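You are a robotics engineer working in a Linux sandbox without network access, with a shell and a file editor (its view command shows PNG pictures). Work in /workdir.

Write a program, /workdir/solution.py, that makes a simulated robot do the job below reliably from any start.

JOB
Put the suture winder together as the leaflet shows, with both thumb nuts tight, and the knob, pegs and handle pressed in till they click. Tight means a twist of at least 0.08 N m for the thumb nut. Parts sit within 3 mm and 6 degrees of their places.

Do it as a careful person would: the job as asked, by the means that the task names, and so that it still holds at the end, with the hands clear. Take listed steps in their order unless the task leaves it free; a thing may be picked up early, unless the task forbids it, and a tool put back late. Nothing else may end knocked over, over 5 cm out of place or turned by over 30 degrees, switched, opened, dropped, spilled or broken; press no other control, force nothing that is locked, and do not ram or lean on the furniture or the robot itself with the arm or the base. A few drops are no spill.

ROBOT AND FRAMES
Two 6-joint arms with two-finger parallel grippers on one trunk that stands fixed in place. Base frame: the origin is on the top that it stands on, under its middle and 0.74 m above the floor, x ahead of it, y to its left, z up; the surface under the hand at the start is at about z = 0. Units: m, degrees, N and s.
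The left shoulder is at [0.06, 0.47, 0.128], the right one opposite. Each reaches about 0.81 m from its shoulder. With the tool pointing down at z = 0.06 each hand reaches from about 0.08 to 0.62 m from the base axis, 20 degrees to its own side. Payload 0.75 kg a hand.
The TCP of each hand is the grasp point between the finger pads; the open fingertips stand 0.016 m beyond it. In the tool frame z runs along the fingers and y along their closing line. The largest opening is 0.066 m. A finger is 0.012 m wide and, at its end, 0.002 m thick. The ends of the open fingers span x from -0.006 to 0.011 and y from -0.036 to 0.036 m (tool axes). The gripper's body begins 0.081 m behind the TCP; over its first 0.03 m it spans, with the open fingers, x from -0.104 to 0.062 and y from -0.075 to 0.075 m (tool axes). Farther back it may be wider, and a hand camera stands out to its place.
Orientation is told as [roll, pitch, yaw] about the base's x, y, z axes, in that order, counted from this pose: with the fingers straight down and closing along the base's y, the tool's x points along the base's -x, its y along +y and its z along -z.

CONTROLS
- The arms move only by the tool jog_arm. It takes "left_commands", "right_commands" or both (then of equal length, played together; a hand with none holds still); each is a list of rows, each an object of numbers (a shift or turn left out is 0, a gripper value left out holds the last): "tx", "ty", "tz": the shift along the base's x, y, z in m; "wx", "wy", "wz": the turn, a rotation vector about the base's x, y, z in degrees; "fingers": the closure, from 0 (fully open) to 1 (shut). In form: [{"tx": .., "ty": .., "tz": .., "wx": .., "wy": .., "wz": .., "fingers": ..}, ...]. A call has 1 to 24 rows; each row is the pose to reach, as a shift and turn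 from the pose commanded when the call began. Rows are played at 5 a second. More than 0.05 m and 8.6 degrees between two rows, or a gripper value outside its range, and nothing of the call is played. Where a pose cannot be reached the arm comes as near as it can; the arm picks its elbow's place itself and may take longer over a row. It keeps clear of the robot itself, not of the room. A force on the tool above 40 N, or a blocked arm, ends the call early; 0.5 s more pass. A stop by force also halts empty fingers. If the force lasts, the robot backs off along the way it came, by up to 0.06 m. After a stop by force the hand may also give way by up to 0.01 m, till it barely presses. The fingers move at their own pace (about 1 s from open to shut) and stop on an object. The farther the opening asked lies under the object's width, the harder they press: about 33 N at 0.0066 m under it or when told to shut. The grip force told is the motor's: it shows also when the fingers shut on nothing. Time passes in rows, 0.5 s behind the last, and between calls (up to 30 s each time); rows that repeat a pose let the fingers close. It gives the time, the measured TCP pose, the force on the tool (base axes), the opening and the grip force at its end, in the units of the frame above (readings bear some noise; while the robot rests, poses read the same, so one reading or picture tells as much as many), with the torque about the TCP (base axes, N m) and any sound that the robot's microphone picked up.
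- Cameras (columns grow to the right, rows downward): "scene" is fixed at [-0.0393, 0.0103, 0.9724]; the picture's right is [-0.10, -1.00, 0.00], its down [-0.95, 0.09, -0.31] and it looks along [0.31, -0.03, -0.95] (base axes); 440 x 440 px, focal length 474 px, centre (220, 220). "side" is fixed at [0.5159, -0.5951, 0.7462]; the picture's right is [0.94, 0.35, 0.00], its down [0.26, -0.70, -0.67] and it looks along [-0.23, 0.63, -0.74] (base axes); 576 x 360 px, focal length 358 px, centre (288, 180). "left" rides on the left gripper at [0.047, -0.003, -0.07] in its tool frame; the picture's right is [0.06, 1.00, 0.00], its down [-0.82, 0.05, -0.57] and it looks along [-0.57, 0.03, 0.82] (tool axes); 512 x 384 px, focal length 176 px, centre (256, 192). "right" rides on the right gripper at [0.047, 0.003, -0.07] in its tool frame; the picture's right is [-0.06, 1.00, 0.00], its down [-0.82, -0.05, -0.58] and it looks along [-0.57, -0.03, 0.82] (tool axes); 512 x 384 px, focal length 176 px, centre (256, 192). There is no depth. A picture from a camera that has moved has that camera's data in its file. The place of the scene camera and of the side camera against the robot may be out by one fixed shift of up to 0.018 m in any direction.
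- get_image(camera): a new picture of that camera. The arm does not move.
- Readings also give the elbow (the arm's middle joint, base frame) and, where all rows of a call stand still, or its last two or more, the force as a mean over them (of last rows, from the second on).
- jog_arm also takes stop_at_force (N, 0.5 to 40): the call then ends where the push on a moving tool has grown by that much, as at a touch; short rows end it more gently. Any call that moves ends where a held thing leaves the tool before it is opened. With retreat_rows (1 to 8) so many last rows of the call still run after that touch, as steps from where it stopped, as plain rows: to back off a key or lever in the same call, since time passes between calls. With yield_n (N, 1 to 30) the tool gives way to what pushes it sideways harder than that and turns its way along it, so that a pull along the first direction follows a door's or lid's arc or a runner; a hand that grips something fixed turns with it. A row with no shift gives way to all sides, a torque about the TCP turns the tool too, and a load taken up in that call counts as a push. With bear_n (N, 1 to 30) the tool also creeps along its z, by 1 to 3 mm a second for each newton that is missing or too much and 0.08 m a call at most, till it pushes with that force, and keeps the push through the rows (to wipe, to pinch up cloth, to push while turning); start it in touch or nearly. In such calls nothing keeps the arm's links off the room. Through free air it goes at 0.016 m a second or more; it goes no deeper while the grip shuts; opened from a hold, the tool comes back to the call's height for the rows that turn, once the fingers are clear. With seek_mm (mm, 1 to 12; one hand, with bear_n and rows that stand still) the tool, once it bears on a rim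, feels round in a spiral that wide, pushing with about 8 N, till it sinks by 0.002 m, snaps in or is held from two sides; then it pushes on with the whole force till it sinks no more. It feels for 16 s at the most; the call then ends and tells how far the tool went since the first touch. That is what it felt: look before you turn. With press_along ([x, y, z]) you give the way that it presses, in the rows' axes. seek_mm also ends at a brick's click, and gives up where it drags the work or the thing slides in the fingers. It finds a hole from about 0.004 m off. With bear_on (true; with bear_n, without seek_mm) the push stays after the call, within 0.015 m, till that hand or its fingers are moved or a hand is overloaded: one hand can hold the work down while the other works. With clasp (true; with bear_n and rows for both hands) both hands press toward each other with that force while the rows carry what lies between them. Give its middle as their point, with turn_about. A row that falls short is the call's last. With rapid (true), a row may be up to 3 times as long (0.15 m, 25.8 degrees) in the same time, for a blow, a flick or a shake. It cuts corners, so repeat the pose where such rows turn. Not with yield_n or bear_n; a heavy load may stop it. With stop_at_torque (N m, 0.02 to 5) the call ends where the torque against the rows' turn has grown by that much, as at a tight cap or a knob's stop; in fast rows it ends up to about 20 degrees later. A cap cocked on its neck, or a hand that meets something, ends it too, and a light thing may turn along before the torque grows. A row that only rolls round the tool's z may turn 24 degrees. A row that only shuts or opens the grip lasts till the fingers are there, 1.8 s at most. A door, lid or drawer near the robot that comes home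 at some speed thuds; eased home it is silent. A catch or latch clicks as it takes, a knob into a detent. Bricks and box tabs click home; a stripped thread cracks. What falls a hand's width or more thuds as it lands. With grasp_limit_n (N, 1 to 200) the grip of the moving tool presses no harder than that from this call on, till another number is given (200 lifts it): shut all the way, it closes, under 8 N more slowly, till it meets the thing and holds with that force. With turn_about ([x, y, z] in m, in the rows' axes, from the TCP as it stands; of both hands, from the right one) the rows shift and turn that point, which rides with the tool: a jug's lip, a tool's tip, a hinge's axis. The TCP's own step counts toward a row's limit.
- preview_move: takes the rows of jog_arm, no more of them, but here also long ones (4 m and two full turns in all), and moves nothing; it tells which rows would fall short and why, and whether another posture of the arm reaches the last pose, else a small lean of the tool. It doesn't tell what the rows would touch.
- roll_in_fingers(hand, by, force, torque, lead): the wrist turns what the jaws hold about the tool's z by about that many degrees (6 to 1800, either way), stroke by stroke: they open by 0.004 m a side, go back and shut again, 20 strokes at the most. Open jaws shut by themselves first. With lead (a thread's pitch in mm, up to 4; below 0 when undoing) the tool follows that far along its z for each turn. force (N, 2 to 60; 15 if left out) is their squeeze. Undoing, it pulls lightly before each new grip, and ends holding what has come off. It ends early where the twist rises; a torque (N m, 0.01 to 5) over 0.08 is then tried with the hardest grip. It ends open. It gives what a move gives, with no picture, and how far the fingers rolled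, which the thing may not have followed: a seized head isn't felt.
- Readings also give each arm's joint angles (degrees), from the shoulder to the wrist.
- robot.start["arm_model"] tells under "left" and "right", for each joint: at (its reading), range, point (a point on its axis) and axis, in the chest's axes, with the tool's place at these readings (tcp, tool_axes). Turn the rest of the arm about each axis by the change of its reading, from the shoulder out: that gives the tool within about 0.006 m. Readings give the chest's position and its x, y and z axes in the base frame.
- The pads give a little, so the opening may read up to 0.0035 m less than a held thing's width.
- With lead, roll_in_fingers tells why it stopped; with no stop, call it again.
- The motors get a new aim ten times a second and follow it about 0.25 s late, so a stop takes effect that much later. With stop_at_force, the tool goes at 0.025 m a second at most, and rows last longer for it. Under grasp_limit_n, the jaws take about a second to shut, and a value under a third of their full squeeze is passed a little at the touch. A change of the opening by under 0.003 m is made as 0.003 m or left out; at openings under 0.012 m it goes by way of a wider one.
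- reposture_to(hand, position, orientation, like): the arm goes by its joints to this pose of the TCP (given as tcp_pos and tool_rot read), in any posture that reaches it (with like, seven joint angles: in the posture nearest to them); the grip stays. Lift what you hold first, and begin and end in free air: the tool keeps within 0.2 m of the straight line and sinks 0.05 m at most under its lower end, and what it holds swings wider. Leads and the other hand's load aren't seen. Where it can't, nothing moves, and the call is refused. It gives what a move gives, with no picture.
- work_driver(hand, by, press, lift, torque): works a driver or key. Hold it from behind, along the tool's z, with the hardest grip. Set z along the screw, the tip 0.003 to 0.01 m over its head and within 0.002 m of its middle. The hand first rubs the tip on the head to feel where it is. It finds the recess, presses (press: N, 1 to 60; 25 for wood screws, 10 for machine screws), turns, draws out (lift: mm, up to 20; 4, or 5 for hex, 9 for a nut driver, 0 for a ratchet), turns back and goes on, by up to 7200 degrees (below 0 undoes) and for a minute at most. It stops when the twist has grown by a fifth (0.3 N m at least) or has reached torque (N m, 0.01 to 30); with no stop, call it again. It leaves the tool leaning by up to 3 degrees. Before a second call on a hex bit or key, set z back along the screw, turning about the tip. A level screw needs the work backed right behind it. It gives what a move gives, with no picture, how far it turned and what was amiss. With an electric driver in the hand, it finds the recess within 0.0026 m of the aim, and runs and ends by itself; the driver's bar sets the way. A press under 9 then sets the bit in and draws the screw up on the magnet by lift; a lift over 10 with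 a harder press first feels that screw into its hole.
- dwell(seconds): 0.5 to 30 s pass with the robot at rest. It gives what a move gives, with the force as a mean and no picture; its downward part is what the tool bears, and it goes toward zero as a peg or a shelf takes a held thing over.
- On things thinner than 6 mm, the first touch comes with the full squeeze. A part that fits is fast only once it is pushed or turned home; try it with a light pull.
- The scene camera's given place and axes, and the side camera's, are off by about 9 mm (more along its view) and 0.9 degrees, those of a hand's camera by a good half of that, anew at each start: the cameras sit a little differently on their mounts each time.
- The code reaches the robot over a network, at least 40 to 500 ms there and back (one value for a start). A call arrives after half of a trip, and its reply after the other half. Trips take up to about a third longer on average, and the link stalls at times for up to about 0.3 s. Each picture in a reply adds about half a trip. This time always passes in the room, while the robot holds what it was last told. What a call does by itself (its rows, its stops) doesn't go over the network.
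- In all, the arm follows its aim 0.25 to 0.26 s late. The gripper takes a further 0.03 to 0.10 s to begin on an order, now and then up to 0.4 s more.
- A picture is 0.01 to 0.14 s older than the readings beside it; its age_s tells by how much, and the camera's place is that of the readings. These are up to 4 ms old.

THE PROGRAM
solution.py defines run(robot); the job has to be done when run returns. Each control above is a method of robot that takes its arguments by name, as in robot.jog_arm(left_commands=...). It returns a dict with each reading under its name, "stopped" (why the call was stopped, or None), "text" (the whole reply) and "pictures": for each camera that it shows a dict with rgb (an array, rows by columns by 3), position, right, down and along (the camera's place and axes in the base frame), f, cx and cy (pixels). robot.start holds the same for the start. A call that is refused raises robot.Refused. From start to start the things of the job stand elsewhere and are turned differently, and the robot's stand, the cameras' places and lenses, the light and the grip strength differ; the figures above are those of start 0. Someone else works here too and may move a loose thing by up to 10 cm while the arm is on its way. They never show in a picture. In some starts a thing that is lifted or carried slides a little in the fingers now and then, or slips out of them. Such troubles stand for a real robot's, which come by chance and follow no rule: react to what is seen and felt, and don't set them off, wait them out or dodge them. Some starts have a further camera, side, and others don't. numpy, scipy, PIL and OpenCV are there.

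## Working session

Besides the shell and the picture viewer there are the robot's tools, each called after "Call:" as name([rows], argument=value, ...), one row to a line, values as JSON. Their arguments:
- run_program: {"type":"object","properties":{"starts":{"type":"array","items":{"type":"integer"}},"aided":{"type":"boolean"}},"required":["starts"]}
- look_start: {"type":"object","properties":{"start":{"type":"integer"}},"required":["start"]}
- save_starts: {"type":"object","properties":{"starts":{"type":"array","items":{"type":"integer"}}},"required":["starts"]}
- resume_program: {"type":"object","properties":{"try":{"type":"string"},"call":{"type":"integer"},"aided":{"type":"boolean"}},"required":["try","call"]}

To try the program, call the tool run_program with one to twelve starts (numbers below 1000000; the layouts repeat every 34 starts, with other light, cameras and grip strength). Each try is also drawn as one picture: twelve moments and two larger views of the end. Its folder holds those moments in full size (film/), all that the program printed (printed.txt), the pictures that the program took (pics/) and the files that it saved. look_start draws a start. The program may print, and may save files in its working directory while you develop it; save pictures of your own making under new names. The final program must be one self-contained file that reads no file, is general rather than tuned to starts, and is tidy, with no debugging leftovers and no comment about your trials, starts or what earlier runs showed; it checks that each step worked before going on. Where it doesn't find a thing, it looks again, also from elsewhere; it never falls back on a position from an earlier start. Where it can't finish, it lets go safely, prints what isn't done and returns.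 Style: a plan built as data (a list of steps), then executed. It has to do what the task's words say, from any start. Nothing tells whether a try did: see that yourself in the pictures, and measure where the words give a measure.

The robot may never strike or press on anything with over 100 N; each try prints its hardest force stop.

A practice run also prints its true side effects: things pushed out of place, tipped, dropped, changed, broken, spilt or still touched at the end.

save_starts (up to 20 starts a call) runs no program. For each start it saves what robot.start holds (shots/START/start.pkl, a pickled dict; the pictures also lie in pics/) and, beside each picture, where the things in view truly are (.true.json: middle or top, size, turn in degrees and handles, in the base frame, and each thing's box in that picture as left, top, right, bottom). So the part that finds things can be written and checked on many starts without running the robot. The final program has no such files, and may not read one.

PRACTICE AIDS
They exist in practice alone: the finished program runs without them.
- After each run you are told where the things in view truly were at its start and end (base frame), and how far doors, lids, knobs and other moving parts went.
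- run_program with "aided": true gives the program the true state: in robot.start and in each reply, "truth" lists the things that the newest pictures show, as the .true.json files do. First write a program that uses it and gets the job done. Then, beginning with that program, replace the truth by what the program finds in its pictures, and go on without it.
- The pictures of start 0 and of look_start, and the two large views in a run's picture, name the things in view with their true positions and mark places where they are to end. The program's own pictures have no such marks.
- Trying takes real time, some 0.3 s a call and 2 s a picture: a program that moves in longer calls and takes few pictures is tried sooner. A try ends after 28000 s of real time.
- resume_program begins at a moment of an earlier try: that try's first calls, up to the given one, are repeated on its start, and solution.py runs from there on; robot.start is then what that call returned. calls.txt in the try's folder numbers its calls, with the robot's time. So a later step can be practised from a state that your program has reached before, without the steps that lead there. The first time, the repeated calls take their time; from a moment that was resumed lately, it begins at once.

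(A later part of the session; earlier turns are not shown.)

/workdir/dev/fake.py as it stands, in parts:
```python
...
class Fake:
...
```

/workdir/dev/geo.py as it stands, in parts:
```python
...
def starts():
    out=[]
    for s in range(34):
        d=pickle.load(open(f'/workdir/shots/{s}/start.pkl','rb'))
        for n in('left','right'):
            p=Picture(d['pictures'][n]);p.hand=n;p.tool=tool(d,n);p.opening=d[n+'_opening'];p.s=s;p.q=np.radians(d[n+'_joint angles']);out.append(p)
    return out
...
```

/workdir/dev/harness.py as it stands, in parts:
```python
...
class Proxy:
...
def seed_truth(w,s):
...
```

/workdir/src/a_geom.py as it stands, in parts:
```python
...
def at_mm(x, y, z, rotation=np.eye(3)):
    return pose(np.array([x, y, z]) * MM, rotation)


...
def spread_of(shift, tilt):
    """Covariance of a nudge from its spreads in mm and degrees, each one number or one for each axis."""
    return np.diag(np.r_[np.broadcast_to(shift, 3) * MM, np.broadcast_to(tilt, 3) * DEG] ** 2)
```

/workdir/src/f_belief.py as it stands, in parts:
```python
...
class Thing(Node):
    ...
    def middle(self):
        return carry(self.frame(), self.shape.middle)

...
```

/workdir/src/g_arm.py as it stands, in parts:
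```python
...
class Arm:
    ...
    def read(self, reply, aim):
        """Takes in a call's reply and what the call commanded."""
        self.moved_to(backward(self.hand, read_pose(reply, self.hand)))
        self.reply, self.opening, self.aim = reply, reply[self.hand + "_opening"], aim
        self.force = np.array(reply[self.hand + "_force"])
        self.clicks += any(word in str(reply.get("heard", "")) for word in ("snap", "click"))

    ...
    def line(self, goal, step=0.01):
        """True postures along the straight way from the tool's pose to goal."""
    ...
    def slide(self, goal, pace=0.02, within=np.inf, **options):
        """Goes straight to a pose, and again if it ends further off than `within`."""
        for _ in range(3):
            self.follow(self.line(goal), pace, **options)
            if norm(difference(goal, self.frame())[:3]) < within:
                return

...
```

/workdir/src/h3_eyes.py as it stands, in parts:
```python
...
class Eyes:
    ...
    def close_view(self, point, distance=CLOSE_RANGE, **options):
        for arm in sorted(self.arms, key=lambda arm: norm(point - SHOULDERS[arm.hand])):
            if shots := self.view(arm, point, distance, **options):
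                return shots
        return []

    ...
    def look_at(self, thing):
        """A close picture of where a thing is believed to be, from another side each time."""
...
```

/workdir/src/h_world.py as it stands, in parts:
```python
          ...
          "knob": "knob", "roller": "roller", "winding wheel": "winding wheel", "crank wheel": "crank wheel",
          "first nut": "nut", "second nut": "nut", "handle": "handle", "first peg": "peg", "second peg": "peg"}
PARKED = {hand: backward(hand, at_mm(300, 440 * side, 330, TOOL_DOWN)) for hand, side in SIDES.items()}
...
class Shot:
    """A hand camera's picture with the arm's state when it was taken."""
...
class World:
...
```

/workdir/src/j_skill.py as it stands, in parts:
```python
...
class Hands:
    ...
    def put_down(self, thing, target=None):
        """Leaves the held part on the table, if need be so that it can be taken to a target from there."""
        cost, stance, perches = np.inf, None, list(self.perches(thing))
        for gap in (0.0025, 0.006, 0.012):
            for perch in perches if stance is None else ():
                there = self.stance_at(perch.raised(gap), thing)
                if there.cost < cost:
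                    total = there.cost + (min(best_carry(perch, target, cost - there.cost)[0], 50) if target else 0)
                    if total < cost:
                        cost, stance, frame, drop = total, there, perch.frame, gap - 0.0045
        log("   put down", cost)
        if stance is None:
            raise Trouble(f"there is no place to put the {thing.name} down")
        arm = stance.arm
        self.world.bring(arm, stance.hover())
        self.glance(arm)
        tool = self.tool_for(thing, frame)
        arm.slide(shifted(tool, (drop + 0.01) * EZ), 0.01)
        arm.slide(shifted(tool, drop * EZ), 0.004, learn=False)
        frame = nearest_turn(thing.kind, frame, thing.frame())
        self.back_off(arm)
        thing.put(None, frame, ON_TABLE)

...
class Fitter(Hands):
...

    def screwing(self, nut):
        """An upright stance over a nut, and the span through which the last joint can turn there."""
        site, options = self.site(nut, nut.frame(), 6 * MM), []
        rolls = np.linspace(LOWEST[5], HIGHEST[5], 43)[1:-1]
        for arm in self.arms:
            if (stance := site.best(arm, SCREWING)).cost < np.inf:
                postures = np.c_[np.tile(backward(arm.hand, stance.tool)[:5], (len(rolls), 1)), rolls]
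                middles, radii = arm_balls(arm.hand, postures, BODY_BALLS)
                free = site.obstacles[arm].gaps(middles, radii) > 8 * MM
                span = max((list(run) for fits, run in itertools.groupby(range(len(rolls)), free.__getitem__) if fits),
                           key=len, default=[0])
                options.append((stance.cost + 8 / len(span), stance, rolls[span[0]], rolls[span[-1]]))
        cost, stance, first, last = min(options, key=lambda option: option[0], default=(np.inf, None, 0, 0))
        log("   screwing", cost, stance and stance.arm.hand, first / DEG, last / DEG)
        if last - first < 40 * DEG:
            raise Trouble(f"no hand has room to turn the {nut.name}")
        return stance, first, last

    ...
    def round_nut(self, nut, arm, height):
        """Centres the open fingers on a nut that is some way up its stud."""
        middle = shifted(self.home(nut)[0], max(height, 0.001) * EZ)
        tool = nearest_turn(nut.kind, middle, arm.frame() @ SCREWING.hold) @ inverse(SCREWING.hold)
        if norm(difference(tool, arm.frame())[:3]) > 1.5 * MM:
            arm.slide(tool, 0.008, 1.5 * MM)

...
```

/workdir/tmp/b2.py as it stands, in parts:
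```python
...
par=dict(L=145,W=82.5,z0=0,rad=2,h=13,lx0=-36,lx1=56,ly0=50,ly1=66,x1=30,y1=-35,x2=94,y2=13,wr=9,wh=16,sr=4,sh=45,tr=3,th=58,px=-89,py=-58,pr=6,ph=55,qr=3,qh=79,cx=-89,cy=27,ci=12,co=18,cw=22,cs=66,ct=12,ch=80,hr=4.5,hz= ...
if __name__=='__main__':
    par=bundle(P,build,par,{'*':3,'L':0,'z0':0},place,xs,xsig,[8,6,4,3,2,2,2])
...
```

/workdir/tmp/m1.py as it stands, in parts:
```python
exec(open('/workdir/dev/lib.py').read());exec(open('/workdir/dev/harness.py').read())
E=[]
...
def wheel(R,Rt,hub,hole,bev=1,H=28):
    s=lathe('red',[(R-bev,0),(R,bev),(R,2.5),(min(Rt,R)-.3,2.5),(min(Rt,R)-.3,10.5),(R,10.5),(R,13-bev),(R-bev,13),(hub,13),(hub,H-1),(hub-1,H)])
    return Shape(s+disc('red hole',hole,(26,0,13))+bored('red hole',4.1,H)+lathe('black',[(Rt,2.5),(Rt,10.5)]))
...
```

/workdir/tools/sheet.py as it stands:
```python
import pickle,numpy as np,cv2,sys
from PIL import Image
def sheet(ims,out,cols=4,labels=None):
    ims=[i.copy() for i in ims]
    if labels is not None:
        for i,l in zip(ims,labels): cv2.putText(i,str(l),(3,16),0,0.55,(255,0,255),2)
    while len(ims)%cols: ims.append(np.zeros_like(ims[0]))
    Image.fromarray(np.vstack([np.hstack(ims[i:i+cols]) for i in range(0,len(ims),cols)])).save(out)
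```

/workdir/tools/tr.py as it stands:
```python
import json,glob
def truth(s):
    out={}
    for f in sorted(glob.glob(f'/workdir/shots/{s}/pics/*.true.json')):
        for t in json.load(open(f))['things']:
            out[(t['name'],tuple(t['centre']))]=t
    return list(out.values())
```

```bash
cd /workdir; nproc; free -g | head -2; cat > dev/dry.py <<'E'
# planning-only dry run: belief = truth, arms move exactly. usage: dry.py [-v] [-j seed] starts...
exec(open('/workdir/dev/lib.py').read());exec(open('/workdir/dev/harness.py').read())
import builtins,traceback,multiprocessing as mp
VERB='-v' in sys.argv
OUT=[]
def log(*a):
    if VERB: builtins.print(*a)
    if a[0].strip() in('plan','bracing','screwing','put down'): OUT.append(a)
def print(*a):
    OUT.append(('!',*a))
    if VERB: builtins.print(*a)
state=lambda *a:None
def _f(self,postures,pace=.04,opening=None,learn=True):
    self.joints=self.aim=np.atleast_2d(postures)[-1].copy()
    if opening is not None: self.opening=opening
Arm.follow=_f
def _sf(self,opening,**k): self.opening=opening
Arm.set_fingers=_sf
def _ta(self,aim): self.joints=self.aim=aim
Arm.take_aim=_ta
World.shoot=lambda self,arm:Shot(arm,None,arm.joints,arm.opening,[])
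World.track=lambda self,*a:True
World.measure=lambda self,*a:True
Eyes.moved=lambda self,shot:[]
def _loc(self,thing,places=()):
    if not self.look_at(thing): print('no close view of',thing.name)
Eyes.locate=_loc
def _fh(self,wheel):
    if not [s for f in(-90,30) for s in self.close_view(wheel.middle(),facing=f,lean=0)]: print('no view of holes')
Eyes.find_holes=_fh
def _close(self,thing,stance): stance.arm.opening=stance.grip.width
Hands.close=_close
def _press(self,thing,backer=None): thing.parent.clicks+=1
Fitter.press=_press
def _feed(self,thing,last_tool):
    thing.parent.slide(last_tool);return True
Fitter.feed=_feed
Fitter.spin_down=lambda self,nut,stance,first,last:(self.round_nut(nut,stance.arm,0),True)[1]
Fitter.gauge=lambda self,nut,arm:.005
TRIES=3
def world_at(s,jitter=None):
    w=World(Proxy(Fake(s)));seed_truth(w,s)
    if s==10: w.things['leaflet'].put(None,at_mm(-206,14,0,rz(90*DEG)),spread_of(1,1))
    if not w.things['second nut'].known: w.things['second nut'].put(None,at_mm(540,-400,0),spread_of(1,1))
    for a in w.arms.values(): a.joints=a.aim=PARKED[a.hand].copy()
    return w
def one(s,prep=None,steps=PLAN):
    w=world_at(s);f=Fitter(w);line=[];t0=time.time()
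    if prep: prep(w,f)
    for act,name,opt in steps:
        OUT.clear();t1=time.time()
        try: getattr(f,act)(name,**opt);bad=''
        except Trouble as t:
            bad='FAIL'
            for a in f.arms: a.held=None;a.joints=a.aim=PARKED[a.hand].copy()
            f.fix(w.things[name])
        except Exception: bad=traceback.format_exc()[-600:]
        plans=[('%s%.1f%s'%((o[2] or '-')[0],o[1],'D'*bool(o[3:4] and o[3]=='detour'))) for o in OUT if o[0].strip() in('plan','screwing')]
        msgs=sorted({str(o[1:]) for o in OUT if o[0]=='!'})
        line.append(name[:2]+name.split()[-1][0]+':'+','.join(plans)+bad+(' '+' '.join(msgs) if msgs else '')+('[%ds]'%(time.time()-t1) if time.time()-t1>15 else ''))
    return '%2d %s %.0fs'%(s,' '.join(line),time.time()-t0)
if __name__=='__main__' and sys.argv[0].endswith('dry.py'):
    S=[int(a) for a in sys.argv[1:] if a.isdigit()] or range(34)
    with mp.Pool(min(len(S),os.cpu_count())) as p:
        for r in p.imap(one,S): builtins.print(r,flush=True)
E
OMP_NUM_THREADS=1 OPENBLAS_NUM_THREADS=1 timeout 570 python3 dev/dry.py
```

```text
2
               total        used        free      shared  buff/cache   available
Mem:               3           0           3           0           0           3
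 0 rer:l0.3attempt
    stance = self.fetch(thing, target)
  File "/workdir/src/j_skill.py", line 168, in fetch
    self.pick_up(thing, first)
    ~~~~~~~~~~~~^^^^^^^^^^^^^^
  File "/workdir/src/j_skill.py", line 71, in pick_up
    self.take(thing, stance)
    ~~~~~~~~~^^^^^^^^^^^^^^^
  File "/workdir/src/j_skill.py", line 66, in take
    self.reach(thing, stance)
    ~~~~~~~~~~^^^^^^^^^^^^^^^
  File "/workdir/src/j_skill.py", line 41, in reach
    log("   reach", self.world.shares, [t.name for t in landmarks])
                    ^^^^^^^^^^^^^^^^^
AttributeError: 'World' object has no attribute 'shares'
 axa:l1.7attempt
    stance = self.fetch(thing, target)
  File "/workdir/src/j_skill.py", line 168, in fetch
    self.pick_up(thing, first)
    ~~~~~~~~~~~~^^^^^^^^^^^^^^
  File "/workdir/src/j_skill.py", line 71, in pick_up
    self.take(thing, stance)
    ~~~~~~~~~^^^^^^^^^^^^^^^
  File "/workdir/src/j_skill.py", line 66, in take
    self.reach(thing, stance)
    ~~~~~~~~~~^^^^^^^^^^^^^^^
  File "/workdir/src/j_skill.py", line 41, in reach
    log("   reach", self.world.shares, [t.name for t in landmarks])
                    ^^^^^^^^^^^^^^^^^
AttributeError: 'World' object has no attribute 'shares'
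 knk:l3.9Dattempt
    stance = self.fetch(thing, target)
  File "/workdir/src/j_skill.py", line 168, in fetch
    self.pick_up(thing, first)
    ~~~~~~~~~~~~^^^^^^^^^^^^^^
  File "/workdir/src/j_skill.py", line 71, in pick_up
    self.take(thing, stance)
    ~~~~~~~~~^^^^^^^^^^^^^^^
  File "/workdir/src/j_skill.py", line 66, in take
    self.reach(thing, stance)
    ~~~~~~~~~~^^^^^^^^^^^^^^^
  File "/workdir/src/j_skill.py", line 41, in reach
    log("   reach", self.world.shares, [t.name for t in landmarks])
                    ^^^^^^^^^^^^^^^^^
AttributeError: 'World' object has no attribute 'shares'
 ror:l0.6attempt
    stance = self.fetch(thing, target)
  File "/workdir/src/j_skill.py", line 168, in fetch
    self.pick_up(thing, first)
    ~~~~~~~~~~~~^^^^^^^^^^^^^^
  File "/workdir/src/j_skill.py", line 71, in pick_up
    self.take(thing, stance)
    ~~~~~~~~~^^^^^^^^^^^^^^^
  File "/workdir/src/j_skill.py", line 66, in take
    self.reach(thing, stance)
    ~~~~~~~~~~^^^^^^^^^^^^^^^
  File "/workdir/src/j_skill.py", line 41, in reach
    log("   reach", self.world.shares, [t.name for t in landmarks])
                    ^^^^^^^^^^^^^^^^^
AttributeError: 'World' object has no attribute 'shares'
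 wiw:r0.3attempt
    stance = self.fetch(thing, target)
  File "/workdir/src/j_skill.py", line 168, in fetch
    self.pick_up(thing, first)
    ~~~~~~~~~~~~^^^^^^^^^^^^^^
  File "/workdir/src/j_skill.py", line 71, in pick_up
    self.take(thing, stance)
    ~~~~~~~~~^^^^^^^^^^^^^^^
  File "/workdir/src/j_skill.py", line 66, in take
    self.reach(thing, stance)
    ~~~~~~~~~~^^^^^^^^^^^^^^^
  File "/workdir/src/j_skill.py", line 41, in reach
    log("   reach", self.world.shares, [t.name for t in landmarks])
                    ^^^^^^^^^^^^^^^^^
AttributeError: 'World' object has no attribute 'shares'
 crw:r0.5attempt
    stance = self.fetch(thing, target)
  File "/workdir/src/j_skill.py", line 168, in fetch
    self.pick_up(thing, first)
    ~~~~~~~~~~~~^^^^^^^^^^^^^^
  File "/workdir/src/j_skill.py", line 71, in pick_up
    self.take(thing, stance)
    ~~~~~~~~~^^^^^^^^^^^^^^^
  File "/workdir/src/j_skill.py", line 66, in take
    self.reach(thing, stance)
    ~~~~~~~~~~^^^^^^^^^^^^^^^
  File "/workdir/src/j_skill.py", line 41, in reach
    log("   reach", self.world.shares, [t.name for t in landmarks])
                    ^^^^^^^^^^^^^^^^^
AttributeError: 'World' object has no attribute 'shares'
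 fin:r0.8attempt
    stance = self.fetch(thing, target)
  File "/workdir/src/j_skill.py", line 168, in fetch
    self.pick_up(thing, first)
    ~~~~~~~~~~~~^^^^^^^^^^^^^^
  File "/workdir/src/j_skill.py", line 71, in pick_up
    self.take(thing, stance)
    ~~~~~~~~~^^^^^^^^^^^^^^^
  File "/workdir/src/j_skill.py", line 66, in take
    self.reach(thing, stance)
    ~~~~~~~~~~^^^^^^^^^^^^^^^
  File "/workdir/src/j_skill.py", line 41, in reach
    log("   reach", self.world.shares, [t.name for t in landmarks])
                    ^^^^^^^^^^^^^^^^^
AttributeError: 'World' object has no attribute 'shares'
 fin:-inf,r0.8attempt
    stance = self.fetch(thing, target)
  File "/workdir/src/j_skill.py", line 168, in fetch
    self.pick_up(thing, first)
    ~~~~~~~~~~~~^^^^^^^^^^^^^^
  File "/workdir/src/j_skill.py", line 71, in pick_up
    self.take(thing, stance)
    ~~~~~~~~~^^^^^^^^^^^^^^^
  File "/workdir/src/j_skill.py", line 66, in take
    self.reach(thing, stance)
    ~~~~~~~~~~^^^^^^^^^^^^^^^
  File "/workdir/src/j_skill.py", line 41, in reach
    log("   reach", self.world.shares, [t.name for t in landmarks])
                    ^^^^^^^^^^^^^^^^^
AttributeError: 'World' object has no attribute 'shares'
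 ('Mishap with the first nut: no hand has room to turn the first nut.',) sen:r0.3attempt
    stance = self.fetch(thing, target)
  File "/workdir/src/j_skill.py", line 168, in fetch
    self.pick_up(thing, first)
    ~~~~~~~~~~~~^^^^^^^^^^^^^^
  File "/workdir/src/j_skill.py", line 71, in pick_up
    self.take(thing, stance)
    ~~~~~~~~~^^^^^^^^^^^^^^^
  File "/workdir/src/j_skill.py", line 66, in take
    self.reach(thing, stance)
    ~~~~~~~~~~^^^^^^^^^^^^^^^
  File "/workdir/src/j_skill.py", line 41, in reach
    log("   reach", self.world.shares, [t.name for t in landmarks])
                    ^^^^^^^^^^^^^^^^^
AttributeError: 'World' object has no attribute 'shares'
 sen:r0.7 hah:r6.5Dattempt
    stance = self.fetch(thing, target)
  File "/workdir/src/j_skill.py", line 168, in fetch
    self.pick_up(thing, first)
    ~~~~~~~~~~~~^^^^^^^^^^^^^^
  File "/workdir/src/j_skill.py", line 71, in pick_up
    self.take(thing, stance)
    ~~~~~~~~~^^^^^^^^^^^^^^^
  File "/workdir/src/j_skill.py", line 66, in take
    self.reach(thing, stance)
    ~~~~~~~~~~^^^^^^^^^^^^^^^
  File "/workdir/src/j_skill.py", line 41, in reach
    log("   reach", self.world.shares, [t.name for t in landmarks])
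                    ^^^^^^^^^^^^^^^^^
AttributeError: 'World' object has no attribute 'shares'
 fip:r0.2attempt
    stance = self.fetch(thing, target)
  File "/workdir/src/j_skill.py", line 168, in fetch
    self.pick_up(thing, first)
    ~~~~~~~~~~~~^^^^^^^^^^^^^^
  File "/workdir/src/j_skill.py", line 71, in pick_up
    self.take(thing, stance)
    ~~~~~~~~~^^^^^^^^^^^^^^^
  File "/workdir/src/j_skill.py", line 66, in take
    self.reach(thing, stance)
    ~~~~~~~~~~^^^^^^^^^^^^^^^
  File "/workdir/src/j_skill.py", line 41, in reach
    log("   reach", self.world.shares, [t.name for t in landmarks])
                    ^^^^^^^^^^^^^^^^^
AttributeError: 'World' object has no attribute 'shares'
 sep:r0.3attempt
    stance = self.fetch(thing, target)
  File "/workdir/src/j_skill.py", line 168, in fetch
    self.pick_up(thing, first)
    ~~~~~~~~~~~~^^^^^^^^^^^^^^
  File "/workdir/src/j_skill.py", line 71, in pick_up
    self.take(thing, stance)
    ~~~~~~~~~^^^^^^^^^^^^^^^
  File "/workdir/src/j_skill.py", line 66, in take
    self.reach(thing, stance)
    ~~~~~~~~~~^^^^^^^^^^^^^^^
  File "/workdir/src/j_skill.py", line 41, in reach
    log("   reach", self.world.shares, [t.name for t in landmarks])
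                    ^^^^^^^^^^^^^^^^^
AttributeError: 'World' object has no attribute 'shares'
 14s
 1 rer:l0.3attempt
    stance = self.fetch(thing, target)
  File "/workdir/src/j_skill.py", line 168, in fetch
    self.pick_up(thing, first)
    ~~~~~~~~~~~~^^^^^^^^^^^^^^
  File "/workdir/src/j_skill.py", line 71, in pick_up
    self.take(thing, stance)
    ~~~~~~~~~^^^^^^^^^^^^^^^
  File "/workdir/src/j_skill.py", line 66, in take
    self.reach(thing, stance)
    ~~~~~~~~~~^^^^^^^^^^^^^^^
  File "/workdir/src/j_skill.py", line 41, in reach
    log("   reach", self.world.shares, [t.name for t in landmarks])
                    ^^^^^^^^^^^^^^^^^
AttributeError: 'World' object has no attribute 'shares'
 axa:l1.5attempt
    stance = self.fetch(thing, target)
  File "/workdir/src/j_skill.py", line 168, in fetch
    self.pick_up(thing, first)
    ~~~~~~~~~~~~^^^^^^^^^^^^^^
  File "/workdir/src/j_skill.py", line 71, in pick_up
    self.take(thing, stance)
    ~~~~~~~~~^^^^^^^^^^^^^^^
  File "/workdir/src/j_skill.py", line 66, in take
    self.reach(thing, stance)
    ~~~~~~~~~~^^^^^^^^^^^^^^^
  File "/workdir/src/j_skill.py", line 41, in reach
    log("   reach", self.world.shares, [t.name for t in landmarks])
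                    ^^^^^^^^^^^^^^^^^
AttributeError: 'World' object has no attribute 'shares'
 knk:l4.0Dattempt
    stance = self.fetch(thing, target)
  File "/workdir/src/j_skill.py", line 168, in fetch
    self.pick_up(thing, first)
    ~~~~~~~~~~~~^^^^^^^^^^^^^^
  File "/workdir/src/j_skill.py", line 71, in pick_up
    self.take(thing, stance)
    ~~~~~~~~~^^^^^^^^^^^^^^^
  File "/workdir/src/j_skill.py", line 66, in take
    self.reach(thing, stance)
    ~~~~~~~~~~^^^^^^^^^^^^^^^
  File "/workdir/src/j_skill.py", line 41, in reach
    log("   reach", self.world.shares, [t.name for t in landmarks])
                    ^^^^^^^^^^^^^^^^^
AttributeError: 'World' object has no attribute 'shares'
 ror:l0.4attempt
    stance = self.fetch(thing, target)
  File "/workdir/src/j_skill.py", line 168, in fetch
    self.pick_up(thing, first)
    ~~~~~~~~~~~~^^^^^^^^^^^^^^
  File "/workdir/src/j_skill.py", line 71, in pick_up
    self.take(thing, stance)
    ~~~~~~~~~^^^^^^^^^^^^^^^
  File "/workdir/src/j_skill.py", line 66, in take
    self.reach(thing, stance)
    ~~~~~~~~~~^^^^^^^^^^^^^^^
  File "/workdir/src/j_skill.py", line 41, in reach
    log("   reach", self.world.shares, [t.name for t in landmarks])
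                    ^^^^^^^^^^^^^^^^^
AttributeError: 'World' object has no attribute 'shares'
 wiw:r0.3attempt
    stance = self.fetch(thing, target)
  File "/workdir/src/j_skill.py", line 168, in fetch
    self.pick_up(thing, first)
    ~~~~~~~~~~~~^^^^^^^^^^^^^^
  File "/workdir/src/j_skill.py", line 71, in pick_up
    self.take(thing, stance)
    ~~~~~~~~~^^^^^^^^^^^^^^^
  File "/workdir/src/j_skill.py", line 66, in take
    self.reach(thing, stance)
    ~~~~~~~~~~^^^^^^^^^^^^^^^
  File "/workdir/src/j_skill.py", line 41, in reach
    log("   reach", self.world.shares, [t.name for t in landmarks])
                    ^^^^^^^^^^^^^^^^^
AttributeError: 'World' object has no attribute 'shares'
 crw:r0.2attempt
    stance = self.fetch(thing, target)
  File "/workdir/src/j_skill.py", line 168, in fetch
    self.pick_up(thing, first)
    ~~~~~~~~~~~~^^^^^^^^^^^^^^
  File "/workdir/src/j_skill.py", line 71, in pick_up
    self.take(thing, stance)
    ~~~~~~~~~^^^^^^^^^^^^^^^
  File "/workdir/src/j_skill.py", line 66, in take
    self.reach(thing, stance)
    ~~~~~~~~~~^^^^^^^^^^^^^^^
  File "/workdir/src/j_skill.py", line 41, in reach
    log("   reach", self.world.shares, [t.name for t in landmarks])
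                    ^^^^^^^^^^^^^^^^^
AttributeError: 'World' object has no attribute 'shares'
 fin:r0.6attempt
    stance = self.fetch(thing, target)
  File "/workdir/src/j_skill.py", line 168, in fetch
    self.pick_up(thing, first)
    ~~~~~~~~~~~~^^^^^^^^^^^^^^
  File "/workdir/src/j_skill.py", line 71, in pick_up
    self.take(thing, stance)
    ~~~~~~~~~^^^^^^^^^^^^^^^
  File "/workdir/src/j_skill.py", line 66, in take
    self.reach(thing, stance)
    ~~~~~~~~~~^^^^^^^^^^^^^^^
  File "/workdir/src/j_skill.py", line 41, in reach
    log("   reach", self.world.shares, [t.name for t in landmarks])
                    ^^^^^^^^^^^^^^^^^
AttributeError: 'World' object has no attribute 'shares'
 fin:r0.9 sen:r0.5attempt
    stance = self.fetch(thing, target)
  File "/workdir/src/j_skill.py", line 168, in fetch
    self.pick_up(thing, first)
    ~~~~~~~~~~~~^^^^^^^^^^^^^^
  File "/workdir/src/j_skill.py", line 71, in pick_up
    self.take(thing, stance)
    ~~~~~~~~~^^^^^^^^^^^^^^^
  File "/workdir/src/j_skill.py", line 66, in take
    self.reach(thing, stance)
    ~~~~~~~~~~^^^^^^^^^^^^^^^
  File "/workdir/src/j_skill.py", line 41, in reach
    log("   reach", self.world.shares, [t.name for t in landmarks])
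                    ^^^^^^^^^^^^^^^^^
AttributeError: 'World' object has no attribute 'shares'
 sen:r0.8 hah:r2.9attempt
    stance = self.fetch(thing, target)
  File "/workdir/src/j_skill.py", line 168, in fetch
    self.pick_up(thing, first)
    ~~~~~~~~~~~~^^^^^^^^^^^^^^
  File "/workdir/src/j_skill.py", line 71, in pick_up
    self.take(thing, stance)
    ~~~~~~~~~^^^^^^^^^^^^^^^
  File "/workdir/src/j_skill.py", line 66, in take
    self.reach(thing, stance)
    ~~~~~~~~~~^^^^^^^^^^^^^^^
  File "/workdir/src/j_skill.py", line 41, in reach
    log("   reach", self.world.shares, [t.name for t in landmarks])
                    ^^^^^^^^^^^^^^^^^
AttributeError: 'World' object has no attribute 'shares'
 fip:r0.6attempt
    stance = self.fetch(thing, target)
  File "/workdir/src/j_skill.py", line 168, in fetch
    self.pick_up(thing, first)
    ~~~~~~~~~~~~^^^^^^^^^^^^^^
  File "/workdir/src/j_skill.py", line 71, in pick_up
    self.take(thing, stance)
    ~~~~~~~~~^^^^^^^^^^^^^^^
  File "/workdir/src/j_skill.py", line 66, in take
    self.reach(thing, stance)
    ~~~~~~~~~~^^^^^^^^^^^^^^^
  File "/workdir/src/j_skill.py", line 41, in reach
    log("   reach", self.world.shares, [t.name for t in landmarks])
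                    ^^^^^^^^^^^^^^^^^
AttributeError: 'World' object has no attribute 'shares'
 sep:r0.5attempt
    stance = self.fetch(thing, target)
  File "/workdir/src/j_skill.py", line 168, in fetch
    self.pick_up(thing, first)
    ~~~~~~~~~~~~^^^^^^^^^^^^^^
  File "/workdir/src/j_skill.py", line 71, in pick_up
    self.take(thing, stance)
    ~~~~~~~~~^^^^^^^^^^^^^^^
  File "/workdir/src/j_skill.py", line 66, in take
    self.reach(thing, stance)
    ~~~~~~~~~~^^^^^^^^^^^^^^^
  File "/workdir/src/j_skill.py", line 41, in reach
    log("   reach", self.world.shares, [t.name for t in landmarks])
                    ^^^^^^^^^^^^^^^^^
AttributeError: 'World' object has no attribute 'shares'
 8s
 2 rer:l0.2attempt
    stance = self.fetch(thing, target)
  File "/workdir/src/j_skill.py", line 168, in fetch
    self.pick_up(thing, first)
    ~~~~~~~~~~~~^^^^^^^^^^^^^^
  File "/workdir/src/j_skill.py", line 71, in pick_up
    self.take(thing, stance)
    ~~~~~~~~~^^^^^^^^^^^^^^^
  File "/workdir/src/j_skill.py", line 66, in take
    self.reach(thing, stance)
    ~~~~~~~~~~^^^^^^^^^^^^^^^
  File "/workdir/src/j_skill.py", line 41, in reach
    log("   reach", self.world.shares, [t.name for t in landmarks])
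                    ^^^^^^^^^^^^^^^^^
AttributeError: 'World' object has no attribute 'shares'
 axa:l1.9attempt
    stance = self.fetch(thing, target)
  File "/workdir/src/j_skill.py", line 168, in fetch
< truncated lines 369-5533 >
...kdir/src/j_skill.py", line 66, in take
    self.reach(thing, stance)
    ~~~~~~~~~~^^^^^^^^^^^^^^^
  File "/workdir/src/j_skill.py", line 41, in reach
    log("   reach", self.world.shares, [t.name for t in landmarks])
                    ^^^^^^^^^^^^^^^^^
AttributeError: 'World' object has no attribute 'shares'
 fip:r0.4attempt
    stance = self.fetch(thing, target)
  File "/workdir/src/j_skill.py", line 168, in fetch
    self.pick_up(thing, first)
    ~~~~~~~~~~~~^^^^^^^^^^^^^^
  File "/workdir/src/j_skill.py", line 71, in pick_up
    self.take(thing, stance)
    ~~~~~~~~~^^^^^^^^^^^^^^^
  File "/workdir/src/j_skill.py", line 66, in take
    self.reach(thing, stance)
    ~~~~~~~~~~^^^^^^^^^^^^^^^
  File "/workdir/src/j_skill.py", line 41, in reach
    log("   reach", self.world.shares, [t.name for t in landmarks])
                    ^^^^^^^^^^^^^^^^^
AttributeError: 'World' object has no attribute 'shares'
 sep:r0.3attempt
    stance = self.fetch(thing, target)
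  File "/workdir/src/j_skill.py", line 168, in fetch
    self.pick_up(thing, first)
    ~~~~~~~~~~~~^^^^^^^^^^^^^^
  File "/workdir/src/j_skill.py", line 71, in pick_up
    self.take(thing, stance)
    ~~~~~~~~~^^^^^^^^^^^^^^^
  File "/workdir/src/j_skill.py", line 66, in take
    self.reach(thing, stance)
    ~~~~~~~~~~^^^^^^^^^^^^^^^
  File "/workdir/src/j_skill.py", line 41, in reach
    log("   reach", self.world.shares, [t.name for t in landmarks])
                    ^^^^^^^^^^^^^^^^^
AttributeError: 'World' object has no attribute 'shares'
 15s
32 rer:l0.3attempt
    stance = self.fetch(thing, target)
  File "/workdir/src/j_skill.py", line 168, in fetch
    self.pick_up(thing, first)
    ~~~~~~~~~~~~^^^^^^^^^^^^^^
  File "/workdir/src/j_skill.py", line 71, in pick_up
    self.take(thing, stance)
    ~~~~~~~~~^^^^^^^^^^^^^^^
  File "/workdir/src/j_skill.py", line 66, in take
    self.reach(thing, stance)
    ~~~~~~~~~~^^^^^^^^^^^^^^^
  File "/workdir/src/j_skill.py", line 41, in reach
    log("   reach", self.world.shares, [t.name for t in landmarks])
                    ^^^^^^^^^^^^^^^^^
AttributeError: 'World' object has no attribute 'shares'
 axa:l1.4attempt
    stance = self.fetch(thing, target)
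  File "/workdir/src/j_skill.py", line 168, in fetch
    self.pick_up(thing, first)
    ~~~~~~~~~~~~^^^^^^^^^^^^^^
  File "/workdir/src/j_skill.py", line 71, in pick_up
    self.take(thing, stance)
    ~~~~~~~~~^^^^^^^^^^^^^^^
  File "/workdir/src/j_skill.py", line 66, in take
    self.reach(thing, stance)
    ~~~~~~~~~~^^^^^^^^^^^^^^^
  File "/workdir/src/j_skill.py", line 41, in reach
    log("   reach", self.world.shares, [t.name for t in landmarks])
                    ^^^^^^^^^^^^^^^^^
AttributeError: 'World' object has no attribute 'shares'
 knk:l3.9Dattempt
    stance = self.fetch(thing, target)
  File "/workdir/src/j_skill.py", line 168, in fetch
    self.pick_up(thing, first)
    ~~~~~~~~~~~~^^^^^^^^^^^^^^
  File "/workdir/src/j_skill.py", line 71, in pick_up
    self.take(thing, stance)
    ~~~~~~~~~^^^^^^^^^^^^^^^
  File "/workdir/src/j_skill.py", line 66, in take
    self.reach(thing, stance)
    ~~~~~~~~~~^^^^^^^^^^^^^^^
  File "/workdir/src/j_skill.py", line 41, in reach
    log("   reach", self.world.shares, [t.name for t in landmarks])
                    ^^^^^^^^^^^^^^^^^
AttributeError: 'World' object has no attribute 'shares'
 ror:l0.4attempt
    stance = self.fetch(thing, target)
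  File "/workdir/src/j_skill.py", line 168, in fetch
    self.pick_up(thing, first)
    ~~~~~~~~~~~~^^^^^^^^^^^^^^
  File "/workdir/src/j_skill.py", line 71, in pick_up
    self.take(thing, stance)
    ~~~~~~~~~^^^^^^^^^^^^^^^
  File "/workdir/src/j_skill.py", line 66, in take
    self.reach(thing, stance)
    ~~~~~~~~~~^^^^^^^^^^^^^^^
  File "/workdir/src/j_skill.py", line 41, in reach
    log("   reach", self.world.shares, [t.name for t in landmarks])
                    ^^^^^^^^^^^^^^^^^
AttributeError: 'World' object has no attribute 'shares'
 wiw:r0.2attempt
    stance = self.fetch(thing, target)
  File "/workdir/src/j_skill.py", line 168, in fetch
    self.pick_up(thing, first)
    ~~~~~~~~~~~~^^^^^^^^^^^^^^
  File "/workdir/src/j_skill.py", line 71, in pick_up
    self.take(thing, stance)
    ~~~~~~~~~^^^^^^^^^^^^^^^
  File "/workdir/src/j_skill.py", line 66, in take
    self.reach(thing, stance)
    ~~~~~~~~~~^^^^^^^^^^^^^^^
  File "/workdir/src/j_skill.py", line 41, in reach
    log("   reach", self.world.shares, [t.name for t in landmarks])
                    ^^^^^^^^^^^^^^^^^
AttributeError: 'World' object has no attribute 'shares'
 crw:r0.3attempt
    stance = self.fetch(thing, target)
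  File "/workdir/src/j_skill.py", line 168, in fetch
    self.pick_up(thing, first)
    ~~~~~~~~~~~~^^^^^^^^^^^^^^
  File "/workdir/src/j_skill.py", line 71, in pick_up
    self.take(thing, stance)
    ~~~~~~~~~^^^^^^^^^^^^^^^
  File "/workdir/src/j_skill.py", line 66, in take
    self.reach(thing, stance)
    ~~~~~~~~~~^^^^^^^^^^^^^^^
  File "/workdir/src/j_skill.py", line 41, in reach
    log("   reach", self.world.shares, [t.name for t in landmarks])
                    ^^^^^^^^^^^^^^^^^
AttributeError: 'World' object has no attribute 'shares'
 fin:r0.4attempt
    stance = self.fetch(thing, target)
  File "/workdir/src/j_skill.py", line 168, in fetch
    self.pick_up(thing, first)
    ~~~~~~~~~~~~^^^^^^^^^^^^^^
  File "/workdir/src/j_skill.py", line 71, in pick_up
    self.take(thing, stance)
    ~~~~~~~~~^^^^^^^^^^^^^^^
  File "/workdir/src/j_skill.py", line 66, in take
    self.reach(thing, stance)
    ~~~~~~~~~~^^^^^^^^^^^^^^^
  File "/workdir/src/j_skill.py", line 41, in reach
    log("   reach", self.world.shares, [t.name for t in landmarks])
                    ^^^^^^^^^^^^^^^^^
AttributeError: 'World' object has no attribute 'shares'
 fin:r1.0 sen:r0.4attempt
    stance = self.fetch(thing, target)
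  File "/workdir/src/j_skill.py", line 168, in fetch
    self.pick_up(thing, first)
    ~~~~~~~~~~~~^^^^^^^^^^^^^^
  File "/workdir/src/j_skill.py", line 71, in pick_up
    self.take(thing, stance)
    ~~~~~~~~~^^^^^^^^^^^^^^^
  File "/workdir/src/j_skill.py", line 66, in take
    self.reach(thing, stance)
    ~~~~~~~~~~^^^^^^^^^^^^^^^
  File "/workdir/src/j_skill.py", line 41, in reach
    log("   reach", self.world.shares, [t.name for t in landmarks])
                    ^^^^^^^^^^^^^^^^^
AttributeError: 'World' object has no attribute 'shares'
 sen:r0.7 hah:r6.4Dattempt
    stance = self.fetch(thing, target)
  File "/workdir/src/j_skill.py", line 168, in fetch
    self.pick_up(thing, first)
    ~~~~~~~~~~~~^^^^^^^^^^^^^^
  File "/workdir/src/j_skill.py", line 71, in pick_up
    self.take(thing, stance)
    ~~~~~~~~~^^^^^^^^^^^^^^^
  File "/workdir/src/j_skill.py", line 66, in take
    self.reach(thing, stance)
    ~~~~~~~~~~^^^^^^^^^^^^^^^
  File "/workdir/src/j_skill.py", line 41, in reach
    log("   reach", self.world.shares, [t.name for t in landmarks])
                    ^^^^^^^^^^^^^^^^^
AttributeError: 'World' object has no attribute 'shares'
 fip:r0.3attempt
    stance = self.fetch(thing, target)
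  File "/workdir/src/j_skill.py", line 168, in fetch
    self.pick_up(thing, first)
    ~~~~~~~~~~~~^^^^^^^^^^^^^^
  File "/workdir/src/j_skill.py", line 71, in pick_up
    self.take(thing, stance)
    ~~~~~~~~~^^^^^^^^^^^^^^^
  File "/workdir/src/j_skill.py", line 66, in take
    self.reach(thing, stance)
    ~~~~~~~~~~^^^^^^^^^^^^^^^
  File "/workdir/src/j_skill.py", line 41, in reach
    log("   reach", self.world.shares, [t.name for t in landmarks])
                    ^^^^^^^^^^^^^^^^^
AttributeError: 'World' object has no attribute 'shares'
 sep:r0.3attempt
    stance = self.fetch(thing, target)
  File "/workdir/src/j_skill.py", line 168, in fetch
    self.pick_up(thing, first)
    ~~~~~~~~~~~~^^^^^^^^^^^^^^
  File "/workdir/src/j_skill.py", line 71, in pick_up
    self.take(thing, stance)
    ~~~~~~~~~^^^^^^^^^^^^^^^
  File "/workdir/src/j_skill.py", line 66, in take
    self.reach(thing, stance)
    ~~~~~~~~~~^^^^^^^^^^^^^^^
  File "/workdir/src/j_skill.py", line 41, in reach
    log("   reach", self.world.shares, [t.name for t in landmarks])
                    ^^^^^^^^^^^^^^^^^
AttributeError: 'World' object has no attribute 'shares'
 15s
33 rer:l0.3attempt
    stance = self.fetch(thing, target)
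  File "/workdir/src/j_skill.py", line 168, in fetch
    self.pick_up(thing, first)
    ~~~~~~~~~~~~^^^^^^^^^^^^^^
  File "/workdir/src/j_skill.py", line 71, in pick_up
    self.take(thing, stance)
    ~~~~~~~~~^^^^^^^^^^^^^^^
  File "/workdir/src/j_skill.py", line 66, in take
    self.reach(thing, stance)
    ~~~~~~~~~~^^^^^^^^^^^^^^^
  File "/workdir/src/j_skill.py", line 41, in reach
    log("   reach", self.world.shares, [t.name for t in landmarks])
                    ^^^^^^^^^^^^^^^^^
AttributeError: 'World' object has no attribute 'shares'
 axa:l1.6attempt
    stance = self.fetch(thing, target)
  File "/workdir/src/j_skill.py", line 168, in fetch
    self.pick_up(thing, first)
    ~~~~~~~~~~~~^^^^^^^^^^^^^^
  File "/workdir/src/j_skill.py", line 71, in pick_up
    self.take(thing, stance)
    ~~~~~~~~~^^^^^^^^^^^^^^^
  File "/workdir/src/j_skill.py", line 66, in take
    self.reach(thing, stance)
    ~~~~~~~~~~^^^^^^^^^^^^^^^
  File "/workdir/src/j_skill.py", line 41, in reach
    log("   reach", self.world.shares, [t.name for t in landmarks])
                    ^^^^^^^^^^^^^^^^^
AttributeError: 'World' object has no attribute 'shares'
 knk:l3.9Dattempt
    stance = self.fetch(thing, target)
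  File "/workdir/src/j_skill.py", line 168, in fetch
    self.pick_up(thing, first)
    ~~~~~~~~~~~~^^^^^^^^^^^^^^
  File "/workdir/src/j_skill.py", line 71, in pick_up
    self.take(thing, stance)
    ~~~~~~~~~^^^^^^^^^^^^^^^
  File "/workdir/src/j_skill.py", line 66, in take
    self.reach(thing, stance)
    ~~~~~~~~~~^^^^^^^^^^^^^^^
  File "/workdir/src/j_skill.py", line 41, in reach
    log("   reach", self.world.shares, [t.name for t in landmarks])
                    ^^^^^^^^^^^^^^^^^
AttributeError: 'World' object has no attribute 'shares'
 ror:l0.8attempt
    stance = self.fetch(thing, target)
  File "/workdir/src/j_skill.py", line 168, in fetch
    self.pick_up(thing, first)
    ~~~~~~~~~~~~^^^^^^^^^^^^^^
  File "/workdir/src/j_skill.py", line 71, in pick_up
    self.take(thing, stance)
    ~~~~~~~~~^^^^^^^^^^^^^^^
  File "/workdir/src/j_skill.py", line 66, in take
    self.reach(thing, stance)
    ~~~~~~~~~~^^^^^^^^^^^^^^^
  File "/workdir/src/j_skill.py", line 41, in reach
    log("   reach", self.world.shares, [t.name for t in landmarks])
                    ^^^^^^^^^^^^^^^^^
AttributeError: 'World' object has no attribute 'shares'
 wiw:r0.2attempt
    stance = self.fetch(thing, target)
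  File "/workdir/src/j_skill.py", line 168, in fetch
    self.pick_up(thing, first)
    ~~~~~~~~~~~~^^^^^^^^^^^^^^
  File "/workdir/src/j_skill.py", line 71, in pick_up
    self.take(thing, stance)
    ~~~~~~~~~^^^^^^^^^^^^^^^
  File "/workdir/src/j_skill.py", line 66, in take
    self.reach(thing, stance)
    ~~~~~~~~~~^^^^^^^^^^^^^^^
  File "/workdir/src/j_skill.py", line 41, in reach
    log("   reach", self.world.shares, [t.name for t in landmarks])
                    ^^^^^^^^^^^^^^^^^
AttributeError: 'World' object has no attribute 'shares'
 crw:r0.2attempt
    stance = self.fetch(thing, target)
  File "/workdir/src/j_skill.py", line 168, in fetch
    self.pick_up(thing, first)
    ~~~~~~~~~~~~^^^^^^^^^^^^^^
  File "/workdir/src/j_skill.py", line 71, in pick_up
    self.take(thing, stance)
    ~~~~~~~~~^^^^^^^^^^^^^^^
  File "/workdir/src/j_skill.py", line 66, in take
    self.reach(thing, stance)
    ~~~~~~~~~~^^^^^^^^^^^^^^^
  File "/workdir/src/j_skill.py", line 41, in reach
    log("   reach", self.world.shares, [t.name for t in landmarks])
                    ^^^^^^^^^^^^^^^^^
AttributeError: 'World' object has no attribute 'shares'
 fin:r0.4attempt
    stance = self.fetch(thing, target)
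  File "/workdir/src/j_skill.py", line 168, in fetch
    self.pick_up(thing, first)
    ~~~~~~~~~~~~^^^^^^^^^^^^^^
  File "/workdir/src/j_skill.py", line 71, in pick_up
    self.take(thing, stance)
    ~~~~~~~~~^^^^^^^^^^^^^^^
  File "/workdir/src/j_skill.py", line 66, in take
    self.reach(thing, stance)
    ~~~~~~~~~~^^^^^^^^^^^^^^^
  File "/workdir/src/j_skill.py", line 41, in reach
    log("   reach", self.world.shares, [t.name for t in landmarks])
                    ^^^^^^^^^^^^^^^^^
AttributeError: 'World' object has no attribute 'shares'
 fin:r1.0 sen:r0.4attempt
    stance = self.fetch(thing, target)
  File "/workdir/src/j_skill.py", line 168, in fetch
    self.pick_up(thing, first)
    ~~~~~~~~~~~~^^^^^^^^^^^^^^
  File "/workdir/src/j_skill.py", line 71, in pick_up
    self.take(thing, stance)
    ~~~~~~~~~^^^^^^^^^^^^^^^
  File "/workdir/src/j_skill.py", line 66, in take
    self.reach(thing, stance)
    ~~~~~~~~~~^^^^^^^^^^^^^^^
  File "/workdir/src/j_skill.py", line 41, in reach
    log("   reach", self.world.shares, [t.name for t in landmarks])
                    ^^^^^^^^^^^^^^^^^
AttributeError: 'World' object has no attribute 'shares'
 sen:r0.7 hah:r6.3Dattempt
    stance = self.fetch(thing, target)
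  File "/workdir/src/j_skill.py", line 168, in fetch
    self.pick_up(thing, first)
    ~~~~~~~~~~~~^^^^^^^^^^^^^^
  File "/workdir/src/j_skill.py", line 71, in pick_up
    self.take(thing, stance)
    ~~~~~~~~~^^^^^^^^^^^^^^^
  File "/workdir/src/j_skill.py", line 66, in take
    self.reach(thing, stance)
    ~~~~~~~~~~^^^^^^^^^^^^^^^
  File "/workdir/src/j_skill.py", line 41, in reach
    log("   reach", self.world.shares, [t.name for t in landmarks])
                    ^^^^^^^^^^^^^^^^^
AttributeError: 'World' object has no attribute 'shares'
 fip:r0.3attempt
    stance = self.fetch(thing, target)
  File "/workdir/src/j_skill.py", line 168, in fetch
    self.pick_up(thing, first)
    ~~~~~~~~~~~~^^^^^^^^^^^^^^
  File "/workdir/src/j_skill.py", line 71, in pick_up
    self.take(thing, stance)
    ~~~~~~~~~^^^^^^^^^^^^^^^
  File "/workdir/src/j_skill.py", line 66, in take
    self.reach(thing, stance)
    ~~~~~~~~~~^^^^^^^^^^^^^^^
  File "/workdir/src/j_skill.py", line 41, in reach
    log("   reach", self.world.shares, [t.name for t in landmarks])
                    ^^^^^^^^^^^^^^^^^
AttributeError: 'World' object has no attribute 'shares'
 sep:r0.3attempt
    stance = self.fetch(thing, target)
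  File "/workdir/src/j_skill.py", line 168, in fetch
    self.pick_up(thing, first)
    ~~~~~~~~~~~~^^^^^^^^^^^^^^
  File "/workdir/src/j_skill.py", line 71, in pick_up
    self.take(thing, stance)
    ~~~~~~~~~^^^^^^^^^^^^^^^
  File "/workdir/src/j_skill.py", line 66, in take
    self.reach(thing, stance)
    ~~~~~~~~~~^^^^^^^^^^^^^^^
  File "/workdir/src/j_skill.py", line 41, in reach
    log("   reach", self.world.shares, [t.name for t in landmarks])
                    ^^^^^^^^^^^^^^^^^
AttributeError: 'World' object has no attribute 'shares'
 14s
```

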